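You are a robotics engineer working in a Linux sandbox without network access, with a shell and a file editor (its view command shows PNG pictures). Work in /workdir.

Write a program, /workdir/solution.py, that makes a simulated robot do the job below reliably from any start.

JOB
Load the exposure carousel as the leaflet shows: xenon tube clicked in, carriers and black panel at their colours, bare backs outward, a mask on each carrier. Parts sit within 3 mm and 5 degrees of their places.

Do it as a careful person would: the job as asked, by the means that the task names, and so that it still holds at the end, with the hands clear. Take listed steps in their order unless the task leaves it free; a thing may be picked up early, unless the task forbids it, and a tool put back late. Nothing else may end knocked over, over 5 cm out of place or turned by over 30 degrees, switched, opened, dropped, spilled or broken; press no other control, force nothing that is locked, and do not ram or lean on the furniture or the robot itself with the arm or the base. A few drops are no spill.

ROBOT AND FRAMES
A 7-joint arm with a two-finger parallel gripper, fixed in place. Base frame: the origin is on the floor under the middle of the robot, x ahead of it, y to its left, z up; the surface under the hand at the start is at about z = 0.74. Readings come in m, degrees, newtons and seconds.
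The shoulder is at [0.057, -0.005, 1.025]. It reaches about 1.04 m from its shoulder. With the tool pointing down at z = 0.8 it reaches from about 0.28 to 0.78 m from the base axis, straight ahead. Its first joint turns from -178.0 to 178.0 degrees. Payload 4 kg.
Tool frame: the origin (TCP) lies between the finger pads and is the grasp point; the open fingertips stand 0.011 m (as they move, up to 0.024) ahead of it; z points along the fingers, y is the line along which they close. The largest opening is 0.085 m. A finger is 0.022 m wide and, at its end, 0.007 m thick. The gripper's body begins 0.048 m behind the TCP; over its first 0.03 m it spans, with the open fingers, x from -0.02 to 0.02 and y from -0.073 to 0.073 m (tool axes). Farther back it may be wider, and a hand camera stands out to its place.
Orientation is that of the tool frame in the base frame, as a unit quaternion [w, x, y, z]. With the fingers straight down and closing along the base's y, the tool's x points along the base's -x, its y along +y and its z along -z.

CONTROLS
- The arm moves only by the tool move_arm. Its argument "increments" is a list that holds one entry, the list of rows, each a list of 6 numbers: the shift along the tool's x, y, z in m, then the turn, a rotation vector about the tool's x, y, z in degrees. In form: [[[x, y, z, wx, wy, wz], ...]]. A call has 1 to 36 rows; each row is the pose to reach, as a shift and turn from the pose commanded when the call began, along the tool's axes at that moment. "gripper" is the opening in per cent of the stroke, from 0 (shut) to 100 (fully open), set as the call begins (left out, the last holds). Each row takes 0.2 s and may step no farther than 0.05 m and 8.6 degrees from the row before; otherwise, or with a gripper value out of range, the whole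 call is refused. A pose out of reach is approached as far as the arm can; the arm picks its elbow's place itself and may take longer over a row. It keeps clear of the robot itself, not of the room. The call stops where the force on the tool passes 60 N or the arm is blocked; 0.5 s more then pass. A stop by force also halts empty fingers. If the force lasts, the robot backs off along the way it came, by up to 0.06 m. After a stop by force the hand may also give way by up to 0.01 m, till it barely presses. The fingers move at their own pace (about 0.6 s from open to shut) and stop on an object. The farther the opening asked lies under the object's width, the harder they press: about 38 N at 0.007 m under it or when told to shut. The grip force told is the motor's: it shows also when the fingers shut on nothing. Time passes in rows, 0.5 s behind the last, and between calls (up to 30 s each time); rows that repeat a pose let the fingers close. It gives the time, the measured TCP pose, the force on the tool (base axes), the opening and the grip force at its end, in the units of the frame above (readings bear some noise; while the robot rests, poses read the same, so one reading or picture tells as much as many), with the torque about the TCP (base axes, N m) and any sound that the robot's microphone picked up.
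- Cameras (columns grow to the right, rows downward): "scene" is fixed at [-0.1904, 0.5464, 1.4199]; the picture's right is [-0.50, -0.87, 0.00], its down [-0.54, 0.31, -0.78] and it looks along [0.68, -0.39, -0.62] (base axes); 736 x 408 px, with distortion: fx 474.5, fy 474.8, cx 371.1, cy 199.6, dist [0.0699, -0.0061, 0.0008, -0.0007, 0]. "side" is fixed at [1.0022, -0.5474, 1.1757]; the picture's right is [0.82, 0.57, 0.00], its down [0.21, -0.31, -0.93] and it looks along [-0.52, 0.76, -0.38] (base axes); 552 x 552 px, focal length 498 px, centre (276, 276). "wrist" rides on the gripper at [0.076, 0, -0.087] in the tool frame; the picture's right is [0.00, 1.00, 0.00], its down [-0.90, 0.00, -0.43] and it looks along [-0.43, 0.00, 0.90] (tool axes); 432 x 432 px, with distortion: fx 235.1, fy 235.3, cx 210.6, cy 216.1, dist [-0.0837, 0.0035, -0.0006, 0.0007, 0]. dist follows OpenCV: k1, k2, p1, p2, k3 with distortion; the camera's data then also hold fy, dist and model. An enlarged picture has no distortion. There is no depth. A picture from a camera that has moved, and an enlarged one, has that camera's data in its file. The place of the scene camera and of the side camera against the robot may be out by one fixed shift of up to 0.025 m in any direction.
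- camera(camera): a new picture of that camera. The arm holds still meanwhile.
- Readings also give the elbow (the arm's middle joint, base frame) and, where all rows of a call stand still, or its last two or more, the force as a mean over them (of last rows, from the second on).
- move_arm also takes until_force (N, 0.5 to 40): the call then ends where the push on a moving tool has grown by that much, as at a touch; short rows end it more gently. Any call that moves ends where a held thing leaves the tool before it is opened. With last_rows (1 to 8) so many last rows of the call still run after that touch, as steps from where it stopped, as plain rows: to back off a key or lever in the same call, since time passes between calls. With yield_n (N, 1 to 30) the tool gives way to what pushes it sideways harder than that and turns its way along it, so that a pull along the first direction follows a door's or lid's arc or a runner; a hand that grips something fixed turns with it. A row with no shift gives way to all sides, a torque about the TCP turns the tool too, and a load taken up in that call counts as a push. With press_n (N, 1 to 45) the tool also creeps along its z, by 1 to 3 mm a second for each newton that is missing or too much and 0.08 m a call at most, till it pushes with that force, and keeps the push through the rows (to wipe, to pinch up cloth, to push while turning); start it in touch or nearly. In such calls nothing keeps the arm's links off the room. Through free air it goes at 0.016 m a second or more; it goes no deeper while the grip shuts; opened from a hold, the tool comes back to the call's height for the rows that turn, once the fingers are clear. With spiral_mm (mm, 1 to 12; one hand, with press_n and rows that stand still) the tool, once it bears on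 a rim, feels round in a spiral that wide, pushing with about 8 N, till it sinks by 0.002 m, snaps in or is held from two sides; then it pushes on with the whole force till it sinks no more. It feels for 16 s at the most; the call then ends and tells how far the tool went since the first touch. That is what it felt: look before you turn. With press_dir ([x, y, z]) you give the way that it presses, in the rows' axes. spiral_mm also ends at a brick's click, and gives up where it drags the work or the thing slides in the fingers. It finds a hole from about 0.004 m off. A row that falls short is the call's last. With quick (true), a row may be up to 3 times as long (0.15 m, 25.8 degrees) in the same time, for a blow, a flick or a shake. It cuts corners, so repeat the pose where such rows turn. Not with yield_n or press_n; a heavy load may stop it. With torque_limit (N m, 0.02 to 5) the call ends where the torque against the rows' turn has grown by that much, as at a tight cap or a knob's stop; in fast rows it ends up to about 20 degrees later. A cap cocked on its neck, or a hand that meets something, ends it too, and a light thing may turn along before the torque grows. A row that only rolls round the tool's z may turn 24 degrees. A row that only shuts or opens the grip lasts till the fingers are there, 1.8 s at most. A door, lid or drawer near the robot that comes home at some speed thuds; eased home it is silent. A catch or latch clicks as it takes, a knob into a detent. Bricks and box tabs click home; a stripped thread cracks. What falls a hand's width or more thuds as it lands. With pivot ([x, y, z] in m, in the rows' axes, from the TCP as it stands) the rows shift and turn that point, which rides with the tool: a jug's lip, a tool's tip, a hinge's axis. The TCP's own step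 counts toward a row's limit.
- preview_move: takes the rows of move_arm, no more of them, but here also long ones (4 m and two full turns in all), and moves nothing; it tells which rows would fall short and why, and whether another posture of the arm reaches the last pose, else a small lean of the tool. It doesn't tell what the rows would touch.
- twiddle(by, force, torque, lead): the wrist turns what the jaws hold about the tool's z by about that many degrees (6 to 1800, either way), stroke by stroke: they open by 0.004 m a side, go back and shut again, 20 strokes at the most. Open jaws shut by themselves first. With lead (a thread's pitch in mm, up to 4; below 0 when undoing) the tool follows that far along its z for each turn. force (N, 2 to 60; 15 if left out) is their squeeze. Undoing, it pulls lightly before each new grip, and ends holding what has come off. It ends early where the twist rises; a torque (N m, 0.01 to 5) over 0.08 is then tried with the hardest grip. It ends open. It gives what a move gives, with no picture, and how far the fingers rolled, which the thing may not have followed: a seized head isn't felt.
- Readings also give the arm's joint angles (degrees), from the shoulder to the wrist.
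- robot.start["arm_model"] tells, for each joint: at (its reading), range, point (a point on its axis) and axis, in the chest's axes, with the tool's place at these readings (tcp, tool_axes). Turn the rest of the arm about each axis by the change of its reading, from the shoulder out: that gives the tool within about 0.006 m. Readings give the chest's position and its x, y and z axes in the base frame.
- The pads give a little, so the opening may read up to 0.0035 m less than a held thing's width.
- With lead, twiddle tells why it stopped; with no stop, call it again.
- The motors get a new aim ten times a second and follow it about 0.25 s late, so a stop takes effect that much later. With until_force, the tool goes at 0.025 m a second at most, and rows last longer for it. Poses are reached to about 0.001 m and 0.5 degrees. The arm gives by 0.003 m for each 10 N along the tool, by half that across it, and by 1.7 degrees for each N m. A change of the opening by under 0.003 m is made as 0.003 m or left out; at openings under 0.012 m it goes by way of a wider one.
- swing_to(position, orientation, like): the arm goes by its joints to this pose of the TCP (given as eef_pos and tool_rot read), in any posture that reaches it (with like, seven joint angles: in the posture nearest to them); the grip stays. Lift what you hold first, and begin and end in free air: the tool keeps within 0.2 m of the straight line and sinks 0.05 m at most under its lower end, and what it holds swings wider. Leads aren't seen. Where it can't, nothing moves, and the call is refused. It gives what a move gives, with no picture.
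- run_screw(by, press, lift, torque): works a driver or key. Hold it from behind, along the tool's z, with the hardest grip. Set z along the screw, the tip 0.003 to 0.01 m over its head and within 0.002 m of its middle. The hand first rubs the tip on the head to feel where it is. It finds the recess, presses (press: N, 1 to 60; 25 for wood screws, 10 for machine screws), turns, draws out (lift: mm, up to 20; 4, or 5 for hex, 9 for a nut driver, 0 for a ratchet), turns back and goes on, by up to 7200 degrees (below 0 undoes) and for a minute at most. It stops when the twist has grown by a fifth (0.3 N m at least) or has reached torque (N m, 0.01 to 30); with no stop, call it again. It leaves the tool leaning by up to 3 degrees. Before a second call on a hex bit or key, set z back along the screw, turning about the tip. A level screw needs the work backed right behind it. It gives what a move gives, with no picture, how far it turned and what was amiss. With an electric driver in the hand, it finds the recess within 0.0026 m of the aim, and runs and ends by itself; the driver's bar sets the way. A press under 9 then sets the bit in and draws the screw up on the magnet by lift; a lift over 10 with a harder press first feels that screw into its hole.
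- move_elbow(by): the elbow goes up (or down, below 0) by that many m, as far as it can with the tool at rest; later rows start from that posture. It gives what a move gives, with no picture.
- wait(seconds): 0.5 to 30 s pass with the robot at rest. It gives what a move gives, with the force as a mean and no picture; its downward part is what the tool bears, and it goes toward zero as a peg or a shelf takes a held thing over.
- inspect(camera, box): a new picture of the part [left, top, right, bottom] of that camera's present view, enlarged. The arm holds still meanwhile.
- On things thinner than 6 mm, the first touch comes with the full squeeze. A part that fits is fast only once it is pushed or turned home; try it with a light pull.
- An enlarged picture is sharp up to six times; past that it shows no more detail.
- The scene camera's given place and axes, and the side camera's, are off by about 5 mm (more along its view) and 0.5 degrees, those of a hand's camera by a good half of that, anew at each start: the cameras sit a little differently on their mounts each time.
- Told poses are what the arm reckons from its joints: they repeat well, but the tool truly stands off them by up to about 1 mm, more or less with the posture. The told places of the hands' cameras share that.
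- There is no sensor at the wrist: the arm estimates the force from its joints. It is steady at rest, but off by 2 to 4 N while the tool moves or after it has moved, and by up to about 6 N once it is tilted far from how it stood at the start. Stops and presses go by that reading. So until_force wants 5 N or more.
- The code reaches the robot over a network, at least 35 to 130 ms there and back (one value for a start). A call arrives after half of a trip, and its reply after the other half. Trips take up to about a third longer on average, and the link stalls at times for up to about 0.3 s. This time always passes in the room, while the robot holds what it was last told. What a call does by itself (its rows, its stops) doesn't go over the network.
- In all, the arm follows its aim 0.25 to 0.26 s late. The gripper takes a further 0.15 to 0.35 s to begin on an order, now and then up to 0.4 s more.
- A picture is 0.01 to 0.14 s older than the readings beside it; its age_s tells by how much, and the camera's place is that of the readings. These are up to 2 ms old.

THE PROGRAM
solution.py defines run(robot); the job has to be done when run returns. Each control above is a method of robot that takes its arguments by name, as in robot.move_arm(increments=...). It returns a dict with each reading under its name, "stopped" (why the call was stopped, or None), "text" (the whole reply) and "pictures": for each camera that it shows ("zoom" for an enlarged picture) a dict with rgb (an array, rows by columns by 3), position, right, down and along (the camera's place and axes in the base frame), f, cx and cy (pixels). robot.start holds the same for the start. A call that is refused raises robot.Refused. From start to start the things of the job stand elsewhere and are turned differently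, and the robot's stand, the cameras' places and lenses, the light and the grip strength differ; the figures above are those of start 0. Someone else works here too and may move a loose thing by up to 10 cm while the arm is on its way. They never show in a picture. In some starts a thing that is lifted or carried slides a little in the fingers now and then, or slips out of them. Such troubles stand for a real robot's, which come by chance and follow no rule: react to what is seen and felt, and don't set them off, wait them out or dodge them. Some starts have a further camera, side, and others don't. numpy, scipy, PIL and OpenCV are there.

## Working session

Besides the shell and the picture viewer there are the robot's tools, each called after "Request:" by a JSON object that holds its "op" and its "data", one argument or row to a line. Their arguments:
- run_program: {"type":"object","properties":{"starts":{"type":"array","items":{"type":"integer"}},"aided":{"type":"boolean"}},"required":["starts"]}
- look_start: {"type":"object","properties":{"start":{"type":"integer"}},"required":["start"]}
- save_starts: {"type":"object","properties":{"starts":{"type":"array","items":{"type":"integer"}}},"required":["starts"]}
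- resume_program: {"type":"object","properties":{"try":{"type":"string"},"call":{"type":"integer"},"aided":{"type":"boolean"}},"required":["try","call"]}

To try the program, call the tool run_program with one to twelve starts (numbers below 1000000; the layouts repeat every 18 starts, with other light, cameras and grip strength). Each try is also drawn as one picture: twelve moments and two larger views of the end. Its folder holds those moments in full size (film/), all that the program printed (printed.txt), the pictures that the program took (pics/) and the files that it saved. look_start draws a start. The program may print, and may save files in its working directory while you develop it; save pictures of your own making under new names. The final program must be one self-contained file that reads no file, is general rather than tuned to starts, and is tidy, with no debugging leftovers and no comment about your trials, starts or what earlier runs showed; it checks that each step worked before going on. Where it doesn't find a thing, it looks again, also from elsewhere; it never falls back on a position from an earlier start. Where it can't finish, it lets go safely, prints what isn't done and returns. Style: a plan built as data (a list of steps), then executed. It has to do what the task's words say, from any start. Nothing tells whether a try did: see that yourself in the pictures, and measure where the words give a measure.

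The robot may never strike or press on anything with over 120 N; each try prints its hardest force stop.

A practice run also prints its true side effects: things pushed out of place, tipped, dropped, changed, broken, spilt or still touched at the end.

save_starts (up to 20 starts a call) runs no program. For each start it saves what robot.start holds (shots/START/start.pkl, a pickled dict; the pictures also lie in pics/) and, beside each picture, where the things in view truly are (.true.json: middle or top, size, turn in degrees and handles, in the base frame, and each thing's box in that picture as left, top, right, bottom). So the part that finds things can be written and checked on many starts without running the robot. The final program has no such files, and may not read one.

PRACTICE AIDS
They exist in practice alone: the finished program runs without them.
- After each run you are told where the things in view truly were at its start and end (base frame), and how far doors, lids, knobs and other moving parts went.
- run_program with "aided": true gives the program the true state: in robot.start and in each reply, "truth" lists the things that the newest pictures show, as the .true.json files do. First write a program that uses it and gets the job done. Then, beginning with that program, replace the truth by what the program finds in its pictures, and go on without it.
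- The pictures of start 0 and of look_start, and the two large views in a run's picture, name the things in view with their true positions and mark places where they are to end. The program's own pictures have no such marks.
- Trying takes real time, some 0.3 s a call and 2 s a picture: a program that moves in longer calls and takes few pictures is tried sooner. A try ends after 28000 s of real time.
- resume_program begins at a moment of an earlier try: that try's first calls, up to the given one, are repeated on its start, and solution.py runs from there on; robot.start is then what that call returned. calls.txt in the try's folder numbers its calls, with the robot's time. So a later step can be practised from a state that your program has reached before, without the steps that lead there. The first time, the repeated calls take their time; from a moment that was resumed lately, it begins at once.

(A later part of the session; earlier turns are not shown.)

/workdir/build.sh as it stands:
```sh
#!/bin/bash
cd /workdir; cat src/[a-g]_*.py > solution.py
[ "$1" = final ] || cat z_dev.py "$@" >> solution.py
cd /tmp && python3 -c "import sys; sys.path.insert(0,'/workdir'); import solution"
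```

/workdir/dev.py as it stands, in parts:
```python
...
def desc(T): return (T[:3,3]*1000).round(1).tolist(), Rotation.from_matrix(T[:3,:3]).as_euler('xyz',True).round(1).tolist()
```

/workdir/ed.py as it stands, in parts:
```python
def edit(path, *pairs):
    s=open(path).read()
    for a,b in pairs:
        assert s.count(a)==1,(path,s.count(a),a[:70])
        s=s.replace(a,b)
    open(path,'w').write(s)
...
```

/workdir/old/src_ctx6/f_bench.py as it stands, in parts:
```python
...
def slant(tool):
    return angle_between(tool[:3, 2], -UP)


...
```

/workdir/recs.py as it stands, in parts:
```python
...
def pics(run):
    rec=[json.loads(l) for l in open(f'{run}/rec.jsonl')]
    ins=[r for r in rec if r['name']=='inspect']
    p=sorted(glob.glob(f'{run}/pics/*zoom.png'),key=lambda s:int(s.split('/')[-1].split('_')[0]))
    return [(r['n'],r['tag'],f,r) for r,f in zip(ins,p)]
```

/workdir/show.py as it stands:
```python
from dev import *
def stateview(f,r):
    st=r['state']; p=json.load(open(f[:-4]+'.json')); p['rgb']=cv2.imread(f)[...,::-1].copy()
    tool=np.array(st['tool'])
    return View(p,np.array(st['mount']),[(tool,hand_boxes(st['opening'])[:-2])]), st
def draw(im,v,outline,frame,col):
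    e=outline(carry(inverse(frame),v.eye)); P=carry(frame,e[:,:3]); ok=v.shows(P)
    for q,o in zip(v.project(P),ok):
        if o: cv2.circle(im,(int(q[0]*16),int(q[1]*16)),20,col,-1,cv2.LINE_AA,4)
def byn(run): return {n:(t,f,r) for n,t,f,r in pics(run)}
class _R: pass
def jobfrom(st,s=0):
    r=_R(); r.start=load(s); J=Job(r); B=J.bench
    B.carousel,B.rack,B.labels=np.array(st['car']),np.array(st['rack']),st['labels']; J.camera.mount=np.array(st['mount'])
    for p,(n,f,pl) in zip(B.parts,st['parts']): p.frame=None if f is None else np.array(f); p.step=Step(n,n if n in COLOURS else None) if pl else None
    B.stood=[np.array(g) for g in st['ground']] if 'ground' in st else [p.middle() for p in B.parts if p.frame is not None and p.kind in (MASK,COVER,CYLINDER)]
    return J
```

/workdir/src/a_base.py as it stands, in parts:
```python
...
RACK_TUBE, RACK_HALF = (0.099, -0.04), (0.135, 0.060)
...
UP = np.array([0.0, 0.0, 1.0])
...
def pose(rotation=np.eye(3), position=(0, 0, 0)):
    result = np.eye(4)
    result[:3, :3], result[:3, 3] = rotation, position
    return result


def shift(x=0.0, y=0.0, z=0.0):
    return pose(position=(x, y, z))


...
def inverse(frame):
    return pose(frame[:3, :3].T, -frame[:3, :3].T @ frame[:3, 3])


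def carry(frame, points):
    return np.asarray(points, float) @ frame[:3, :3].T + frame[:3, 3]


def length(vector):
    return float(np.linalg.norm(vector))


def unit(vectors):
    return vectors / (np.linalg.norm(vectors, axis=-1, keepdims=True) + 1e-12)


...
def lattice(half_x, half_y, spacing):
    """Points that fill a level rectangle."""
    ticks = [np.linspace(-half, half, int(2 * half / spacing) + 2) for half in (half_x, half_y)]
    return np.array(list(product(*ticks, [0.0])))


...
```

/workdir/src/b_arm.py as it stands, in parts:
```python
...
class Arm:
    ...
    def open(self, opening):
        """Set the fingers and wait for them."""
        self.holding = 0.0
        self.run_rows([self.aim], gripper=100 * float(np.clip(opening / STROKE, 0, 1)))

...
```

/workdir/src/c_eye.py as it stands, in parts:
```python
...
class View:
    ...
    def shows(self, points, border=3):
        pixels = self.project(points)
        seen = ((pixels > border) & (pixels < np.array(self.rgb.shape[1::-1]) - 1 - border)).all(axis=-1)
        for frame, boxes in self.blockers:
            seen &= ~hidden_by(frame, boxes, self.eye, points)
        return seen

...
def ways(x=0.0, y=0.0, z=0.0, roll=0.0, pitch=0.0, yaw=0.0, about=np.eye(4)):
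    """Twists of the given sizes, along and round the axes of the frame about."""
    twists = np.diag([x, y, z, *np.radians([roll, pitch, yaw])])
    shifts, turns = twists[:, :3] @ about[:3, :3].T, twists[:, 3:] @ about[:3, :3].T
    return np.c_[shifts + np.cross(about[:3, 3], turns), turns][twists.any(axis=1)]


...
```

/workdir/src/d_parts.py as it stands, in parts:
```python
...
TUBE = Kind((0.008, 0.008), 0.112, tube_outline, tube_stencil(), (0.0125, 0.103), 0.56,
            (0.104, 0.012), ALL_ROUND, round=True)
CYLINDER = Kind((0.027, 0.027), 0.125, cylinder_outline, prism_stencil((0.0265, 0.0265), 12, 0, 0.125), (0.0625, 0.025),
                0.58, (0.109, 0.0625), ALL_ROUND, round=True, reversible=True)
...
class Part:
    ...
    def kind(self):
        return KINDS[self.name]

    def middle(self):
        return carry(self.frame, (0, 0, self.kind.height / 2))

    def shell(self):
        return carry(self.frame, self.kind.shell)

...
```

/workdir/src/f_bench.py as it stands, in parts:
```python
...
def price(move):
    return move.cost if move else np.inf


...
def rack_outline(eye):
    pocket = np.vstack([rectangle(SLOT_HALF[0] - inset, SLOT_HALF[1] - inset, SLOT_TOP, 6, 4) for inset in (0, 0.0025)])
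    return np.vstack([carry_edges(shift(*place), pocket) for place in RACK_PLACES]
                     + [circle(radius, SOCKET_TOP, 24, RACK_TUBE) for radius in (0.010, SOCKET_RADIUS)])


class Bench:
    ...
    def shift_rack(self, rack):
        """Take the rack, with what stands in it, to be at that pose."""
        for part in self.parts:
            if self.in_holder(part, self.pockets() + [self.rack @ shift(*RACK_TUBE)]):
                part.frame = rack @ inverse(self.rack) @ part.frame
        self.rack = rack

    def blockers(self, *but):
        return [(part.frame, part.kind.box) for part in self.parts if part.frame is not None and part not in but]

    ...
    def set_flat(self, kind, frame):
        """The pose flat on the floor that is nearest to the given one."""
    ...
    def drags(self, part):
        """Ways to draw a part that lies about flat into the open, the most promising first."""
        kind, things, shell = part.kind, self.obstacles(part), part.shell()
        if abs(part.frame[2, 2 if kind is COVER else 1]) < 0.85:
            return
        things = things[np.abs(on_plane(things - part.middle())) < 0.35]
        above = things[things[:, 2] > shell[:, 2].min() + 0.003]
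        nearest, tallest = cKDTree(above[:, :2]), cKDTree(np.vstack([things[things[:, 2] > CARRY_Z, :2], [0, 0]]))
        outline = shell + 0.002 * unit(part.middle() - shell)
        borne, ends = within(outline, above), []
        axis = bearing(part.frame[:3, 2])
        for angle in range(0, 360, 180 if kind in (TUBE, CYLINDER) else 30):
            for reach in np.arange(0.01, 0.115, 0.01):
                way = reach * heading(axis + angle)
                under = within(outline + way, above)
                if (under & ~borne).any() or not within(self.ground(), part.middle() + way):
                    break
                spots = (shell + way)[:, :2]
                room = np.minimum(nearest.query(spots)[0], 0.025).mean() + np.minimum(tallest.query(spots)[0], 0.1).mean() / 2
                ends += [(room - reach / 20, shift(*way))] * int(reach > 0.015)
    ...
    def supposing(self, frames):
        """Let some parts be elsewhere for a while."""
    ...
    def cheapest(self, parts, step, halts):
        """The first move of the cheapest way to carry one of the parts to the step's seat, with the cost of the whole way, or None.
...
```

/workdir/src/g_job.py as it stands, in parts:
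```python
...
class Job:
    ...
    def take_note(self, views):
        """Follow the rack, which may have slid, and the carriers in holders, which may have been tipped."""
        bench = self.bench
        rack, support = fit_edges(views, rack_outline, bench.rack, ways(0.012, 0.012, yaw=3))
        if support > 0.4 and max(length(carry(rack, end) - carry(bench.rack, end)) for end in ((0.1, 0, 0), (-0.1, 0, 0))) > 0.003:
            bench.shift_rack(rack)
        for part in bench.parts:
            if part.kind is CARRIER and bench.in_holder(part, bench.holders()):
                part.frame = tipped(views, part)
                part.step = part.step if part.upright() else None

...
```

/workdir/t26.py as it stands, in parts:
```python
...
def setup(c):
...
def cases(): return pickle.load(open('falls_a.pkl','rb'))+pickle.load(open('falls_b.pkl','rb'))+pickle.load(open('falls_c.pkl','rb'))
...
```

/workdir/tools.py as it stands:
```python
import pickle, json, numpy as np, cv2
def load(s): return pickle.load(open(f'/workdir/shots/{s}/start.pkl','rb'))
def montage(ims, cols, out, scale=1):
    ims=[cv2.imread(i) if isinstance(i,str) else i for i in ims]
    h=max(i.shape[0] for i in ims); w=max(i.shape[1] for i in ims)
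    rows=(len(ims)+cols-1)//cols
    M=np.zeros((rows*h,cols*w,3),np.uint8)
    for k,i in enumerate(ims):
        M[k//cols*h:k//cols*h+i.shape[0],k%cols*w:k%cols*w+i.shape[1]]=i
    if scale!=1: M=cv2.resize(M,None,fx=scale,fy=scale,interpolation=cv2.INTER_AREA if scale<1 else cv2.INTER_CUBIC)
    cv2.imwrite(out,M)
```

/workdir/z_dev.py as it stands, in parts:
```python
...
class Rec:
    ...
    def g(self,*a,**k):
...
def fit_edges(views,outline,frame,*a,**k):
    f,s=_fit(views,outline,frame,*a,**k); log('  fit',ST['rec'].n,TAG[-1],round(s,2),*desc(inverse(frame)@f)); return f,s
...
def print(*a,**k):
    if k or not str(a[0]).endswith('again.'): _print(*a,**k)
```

View /workdir/runs/014_start5/film.png

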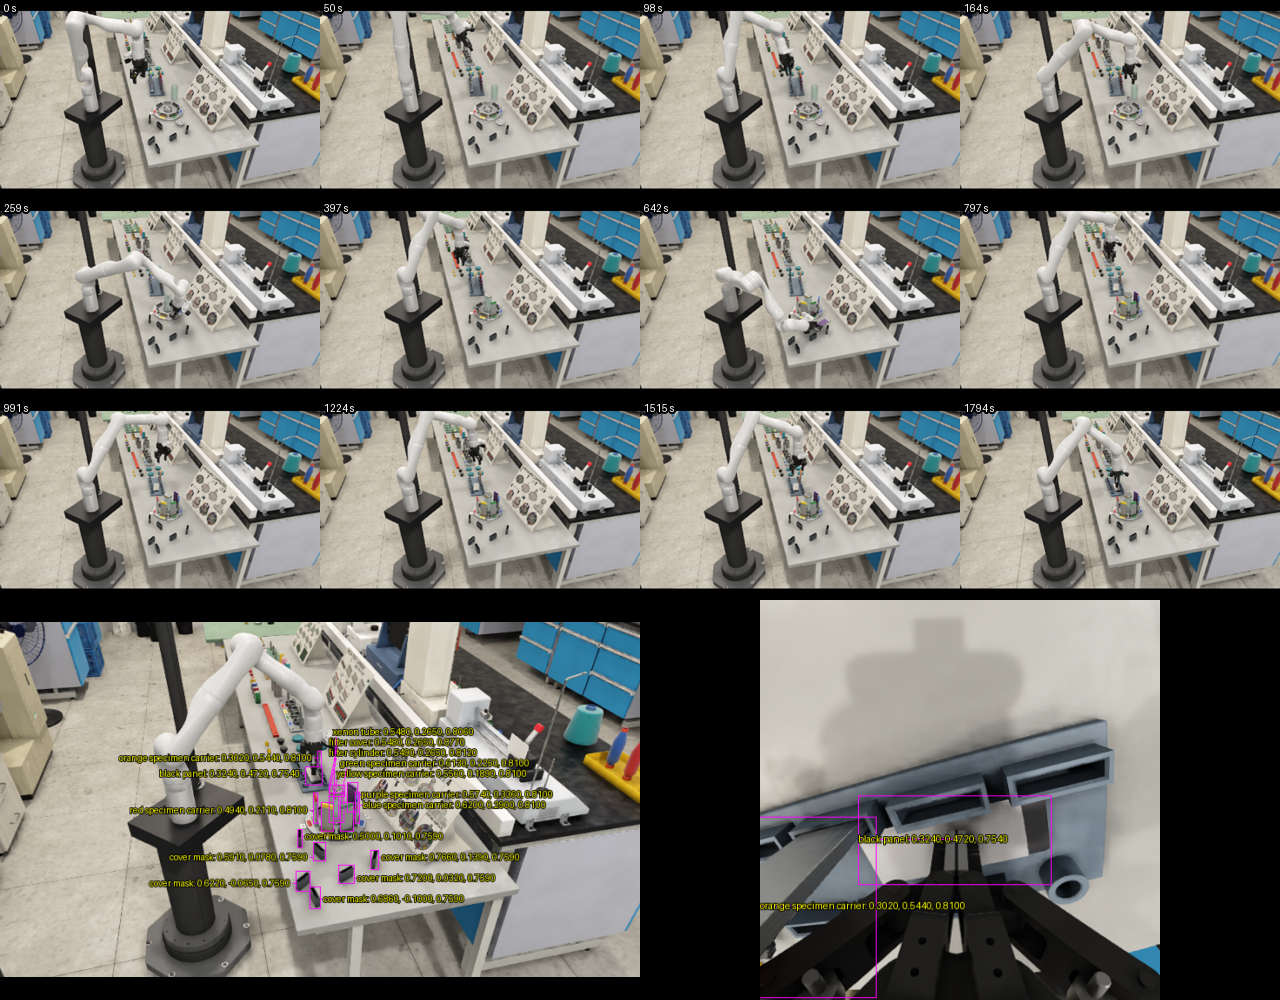

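```bash
cd /workdir && cat dev.py recs.py t21.py | head -70; cat > t35.py <<'E'
from show import *
run=sys.argv[1]; P=[p for p in pics('runs/'+run) if 'look_over' in p[1] or 'search' in p[1] or 'review' in p[1]]
for n0 in map(int,sys.argv[2].split(',')):
    G=[p for p in P if p[0]<=n0][-4:]; st=G[0][3]['state']; V=[stateview(f,r)[0] for n,t,f,r in G]; rack=np.array(st['rack'])
    t0=time.time(); f,s=fit_edges(V,rack_outline,rack,ways(0.012,0.012,yaw=3))
    T=[t for g in G for t in g[3]['truth'] or [] if 'rack' in t['name']]
    print(n0,[g[0] for g in G],round(s,2),desc(inverse(rack)@f),T[:1] and (T[0]['centre'],T[0]['yaw']),'%.1fs'%(time.time()-t0))
E
python3 t35.py 014_start5 8,149,179,212,401,464,526
```

```text
import glob, json, time, sys, pickle
exec(''.join(open(f).read() for f in sorted(glob.glob('/workdir/src/[a-c]_*.py')+glob.glob('/workdir/src/[d-z]_*.py'))))
from tools import *; from recs import *
np.set_printoptions(precision=3,suppress=True,linewidth=170)
def toolpose(rep):
    w,x,y,z=rep['tool_rot']; return pose(Rotation.from_quat([x,y,z,w]).as_matrix(),rep['eef_pos'])
def loadview(f,mount,opening=STROKE):
    p=json.load(open(f[:-4]+'.json')); p['rgb']=cv2.imread(f)[...,::-1].copy()
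    cam=pose(np.array([p['right'],p['down'],p['along']]).T,p['position'])
    tool=cam@inverse(pose(np.array([[0,1,0],[-0.9026,0,-0.4305],[-0.4305,0,0.9026]]).T,CAMERA_AT))
    return View(p,mount,[(tool,hand_boxes(opening)[:-2])])
def survey(s,run='007'):
    d=f'runs/{run}_start{s}'; c=np.load(d+'/calib.npz')
    return [loadview(f,c['mount']) for n,t,f,r in pics(d) if t=='survey'], c['car'], json.load(open(d+'/truth0.json'))
def tframe(t): return standing((*t['centre'][:2],t['foot_top_z'][0]),t['yaw'])
S=[0,1,2,3,5,6,7,9,11,13]
def desc(T): return (T[:3,3]*1000).round(1).tolist(), Rotation.from_matrix(T[:3,:3]).as_euler('xyz',True).round(1).tolist()
import json, glob, numpy as np, cv2
def pics(run):
    rec=[json.loads(l) for l in open(f'{run}/rec.jsonl')]
    ins=[r for r in rec if r['name']=='inspect']
    p=sorted(glob.glob(f'{run}/pics/*zoom.png'),key=lambda s:int(s.split('/')[-1].split('_')[0]))
    return [(r['n'],r['tag'],f,r) for r,f in zip(ins,p)]
from show import *
import sys
KEY={'mask':'cover mask','cover':'filter cover','cylinder':'filter cyl','tube':'xenon'}
def rings(run):
    """groups of search pictures: one entry per search call"""
    out=[]; prev=None
    for n,t,f,r in pics(run):
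        if t.endswith('search'):
            if prev is None or not prev.endswith('search') or prev!=t: out.append(dict(run=run,name=t.split('>')[0],pics=[]))
            out[-1]['pics'].append((n,f,r))
        prev=t
    return out
if __name__=='__main__':
    ims=[]
    for a in sys.argv[1:]:
        s,n0=a.split(':'); P=pics('runs/'+s); i=[k for k,p in enumerate(P) if p[0]<=int(n0)][-1]
        ims+=[cv2.imread(p[2]) for p in P[i-3:i+1]]
    montage(ims,4,'m1.png',0.75)
8 [2, 4, 6, 8] 0.26 ([1.2, 0.6, 0.0], [0.0, 0.0, -0.3]) [] 0.8s
149 [143, 145, 147, 149] 0.27 ([-3.1, 2.2, 0.0], [0.0, 0.0, 1.3]) [] 0.5s
179 [173, 175, 177, 179] 0.26 ([-3.4, 4.9, 0.0], [0.0, 0.0, 2.1]) [] 0.5s
212 [206, 208, 210, 212] 0.24 ([-3.9, 2.0, 0.0], [0.0, 0.0, 1.7]) [] 0.5s
401 [395, 397, 399, 401] 0.26 ([-2.5, -2.2, 0.0], [0.0, 0.0, 3.7]) [] 0.7s
464 [458, 460, 462, 464] 0.17 ([-3.8, -13.5, 0.0], [0.0, 0.0, 3.9]) [] 0.5s
526 [520, 522, 524, 526] 0.14 ([-3.2, -6.3, 0.0], [0.0, 0.0, 2.2]) [] 0.5s
```

```bash
cd /workdir && cat > t35.py <<'E'
from show import *
def groups(run):
    P=[p for p in pics('runs/'+run) if p[1].endswith('search') or p[1].endswith('look_over') or 'review' in p[1]]
    out=[]; i=0
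    while i+4<=len(P):
        G=P[i:i+4]; i+=4
        if abs(np.mean([json.load(open(g[2][:-4]+'.json'))['position'][2] for g in G])-1.08)<0.02: out.append(G)
    return out
if __name__=='__main__':
  for run in sys.argv[1:]:
    print(run,end=': ')
    for G in groups(run):
        st=G[0][3]['state']; V=[stateview(f,r)[0] for n,t,f,r in G]; rack=np.array(st['rack']); J=jobfrom(st)
        for v in V: v.blockers+=J.bench.blockers()
        n=sum(v.shows(carry(rack,rack_outline(0)[:,:3])).mean() for v in V)
        f,s=fit_edges(V,rack_outline,rack,ways(0.012,0.012,yaw=4)); s0=fit_edges(V,rack_outline,rack,ways(0.001,0.001))[1]
        d=max(length(carry(f,e)-carry(rack,e)) for e in ((.1,0,0),(-.1,0,0)))
        print('%d v%.1f %.0f/%.0f d%.0f'%(G[0][0],n,100*s,100*s0,1000*d),end='; ',flush=True)
    print()
E
python3 t35.py 014_start5 013_start14 013_start12 013_start8
```

```text
014_start5: 2 v3.8 26/24 d2; 18 v3.8 28/25 d1; 50 v3.8 27/25 d1; 79 v3.8 25/23 d1; 108 v3.8 26/25 d1; 143 v3.8 27/18 d5; 173 v3.8 26/16 d9; 206 v3.8 25/19 d6; 236 v3.8 27/18 d7; 266 v3.8 27/18 d7; 297 v3.8 28/18 d7; 328 v3.8 26/17 d8; 363 v3.8 26/15 d11; 395 v3.8 27/14 d9; 424 v3.8 24/14 d9; 458 v3.8 16/9 d19; 490 v3.8 17/9 d20; 520 v3.8 19/10 d20; 
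013_start14: 70 v1.5 29/28 d2; 172 v0.0 0/0 d0; 243 v1.2 29/29 d1; 270 v2.0 32/31 d1; 297 v2.1 32/32 d1; 324 v2.0 33/32 d1; 351 v2.1 32/31 d1; 442 v2.3 25/25 d1; 520 v1.2 26/23 d3; 618 v3.1 23/22 d1; 657 v0.8 23/23 d4; 793 v3.6 26/26 d1; 1003 v1.9 25/16 d8; 1074 v1.8 24/15 d8; 1090 v3.3 25/16 d8; 1169 v1.1 24/15 d9; 
013_start12: 103 v0.0 0/0 d0; 175 v0.6 29/24 d3; 191 v0.6 28/21 d3; 207 v0.6 32/32 d4; 363 v2.2 28/29 d1; 437 v0.1 45/38 d12; 471 v0.1 42/40 d3; 496 v0.0 0/0 d0; 580 v0.1 43/38 d2; 605 v0.1 23/33 d13; 639 v0.0 0/0 d0; 692 v2.2 23/23 d1; 827 v3.3 27/27 d1; 871 v3.7 31/30 d3; 899 v1.0 35/34 d1; 936 v0.0 0/0 d0; 952 v0.0 0/0 d0; 998 v0.0 0/0 d0; 1014 v3.0 28/28 d1; 1112 v2.7 28/27 d1; 1144 v3.3 26/27 d1; 
013_start8: 171 v1.9 30/30 d1; 275 v2.2 35/34 d1; 345 v2.2 31/30 d1; 373 v2.6 24/24 d1; 422 v2.7 26/18 d7; 453 v2.9 26/17 d8; 484 v2.9 27/16 d7; 514 v2.9 28/17 d7; 553 v2.9 27/19 d8; 662 v1.5 27/15 d8; 749 v3.6 25/17 d7; 856 v0.1 32/24 d16; 1004 v0.0 0/0 d0; 
```

```bash
cd /workdir && cat ed.py && python3 - <<'E'
from ed import *
edit('src/g_job.py',
("""        rack, support = fit_edges(views, rack_outline, bench.rack, ways(0.012, 0.012, yaw=3))
        if support > 0.4 and max(length(carry(rack, end) - carry(bench.rack, end)) for end in ((0.1, 0, 0), (-0.1, 0, 0))) > 0.003:
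            bench.shift_rack(rack)
""","""        if sum(view.shows(carry(bench.rack, lattice(*RACK_HALF, 0.03))).mean() for view in views) > 1:
            rack, support = fit_edges(views, rack_outline, bench.rack, ways(0.014, 0.014, yaw=5))
            if support > 0.2 and max(length(carry(rack, (x, 0, 0)) - carry(bench.rack, (x, 0, 0))) for x in (-0.1, 0.1)) > 0.0035:
                bench.shift_rack(rack)
"""))
edit('src/f_bench.py',
("""        outline = shell + 0.002 * unit(part.middle() - shell)
""","""        outline = carry(part.frame, (0.8 * kind.shell[:, 0], kind.shell[:, 1], 0.97 * kind.shell[:, 2] + 0.015 * kind.height) @ np.eye(1)) if False else part.middle() + (shell - part.middle()) @ part.frame[:3, :3] * (0.8, 1, 0.97) @ part.frame[:3, :3].T
"""))
edit('src/f_bench.py',
("""carry(part.frame, (0.8 * kind.shell[:, 0], kind.shell[:, 1], 0.97 * kind.shell[:, 2] + 0.015 * kind.height) @ np.eye(1)) if False else part.middle() + (shell - part.middle()) @ part.frame[:3, :3] * (0.8, 1, 0.97) @ part.frame[:3, :3].T""",
"""carry(part.frame, kind.shell * (0.8, 1, 0.97) + 0.015 * kind.height * UP)"""),
("range(0, 360, 180 if kind in (TUBE, CYLINDER) else 30)","range(0, 360, 180 if kind in (TUBE, CYLINDER) else 10)"))
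E
cat > t36.py <<'E'
from t26 import *
C=cases()
for i,c in enumerate(C):
    if c['tag'] in sys.argv[1].split(','):
        J,plan,part=setup(c); B=J.bench; step=[s for s in plan if s.part==part.name][0]
        print(i,desc(inverse(B.rack)@shift(*part.middle())@pose(part.frame[:3,:3])))
        for d in islice(B.drags(part),8):
            with B.supposing({part:B.set_flat(part.kind,shift(*d.way)@part.frame)}): m=B.cheapest([part],step,(B.stands,B.beds))
            print(round(d.cost),(B.rack[:3,:3].T@d.way*1000).round(),carry(inverse(B.rack),d.tool[:3,3]).round(3),round(slant(d.tool)),price(m))
E
python3 t36.py 013_5_537,013_14_243
```

```text
def edit(path, *pairs):
    s=open(path).read()
    for a,b in pairs:
        assert s.count(a)==1,(path,s.count(a),a[:70])
        s=s.replace(a,b)
    open(path,'w').write(s)
def block(path, first, last, new):
    """replace from the line containing first up to (not including) the line containing last"""
    s=open(path).read(); assert s.count(first)==1,(first,s.count(first))
    i=s.rfind('\n',0,s.index(first))+1; j=s.rfind('\n',0,s.index(last,i+len(first)))+1 if last else len(s)
    open(path,'w').write(s[:i]+new+s[j:])
132 ([84.7, 100.7, -6.0], [90.0, -0.0, 88.7])
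30 [-12.  79.   0.] [0.117 0.101 0.025] 20 122.02051888759883
25 [-8. 49.  0.] [0.091 0.106 0.025] 20 120.70034613365411
25 [-38.  33.   0.] [0.091 0.106 0.025] 20 120.70034613365411
29 [-84.  33.   0.] [0.115 0.105 0.025] 20 73.5121267605232
25 [-6. 19.  0.] [0.091 0.106 0.025] 20 120.70034613365411
28 [-108.   22.    0.] [0.115 0.105 0.025] 20 63.51212676052304
25 [-59.  12.   0.] [0.067 0.106 0.025] 20 inf
25 [-29.   6.   0.] [0.067 0.106 0.025] 20 inf
153 ([30.3, -2.3, 4.0], [90.0, -0.0, 80.8])
24 [29.  6.  0.] [ 0.054 -0.006  0.032] 0 235.41369863131996
25 [-20.  -0.   0.] [ 0.006 -0.007  0.035] 20 231.6008838724454
25 [-110.   -2.    0.] [ 0.006 -0.007  0.035] 20 495.94970369859857
25 [-50.  -1.   0.] [ 0.006 -0.007  0.035] 20 231.45420927959833
25 [-80.  -1.   0.] [ 0.006 -0.007  0.035] 20 238.09970334863746
```

```bash
cd /workdir && (timeout 570 python3 t26.py 0 > o1.txt 2>&1 &) ; timeout 570 python3 t26.py 1 > o2.txt 2>&1; sleep 5; cat o1.txt o2.txt | tr ';' '\n' | sort -n | awk '{ if ($0 ~ /: *\.*F[0-9][0-9]? [0-9]+s$/) n++; else printf "%s;", $0 } END {print "\nsimple:", n}'
```

```text
 ; 2 cov t180: B61 F9 58s; 5 red t92: D58/40 F35 18s; 10 mas t90: ...S48 F6 108s; 11 mas t91: ..B62 F23 39s; 14 yel t95: B76 F27 6s; 15 pur t89: D126/50 D87/50 S64 F10 224s; 16 bla t90: S36 F4 2s; 20 mas t90: .....S50 F6 150s; 21 mas t90: ....S47 F6 142s; 24 mas t88: B72 F23 5s; 33 gre t6: F3H 1s; 34 mas t90: S48 F6 60s; 46 gre t89: D46/30 F23 29s;
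simple: 30
```

```bash
cd /workdir && pkill -f t26.py; (nohup python3 t26.py 0 > o1.txt 2>&1 &) ; (nohup python3 t26.py 1 > o2.txt 2>&1 &); ./build.sh && echo built
```

```text
built
```

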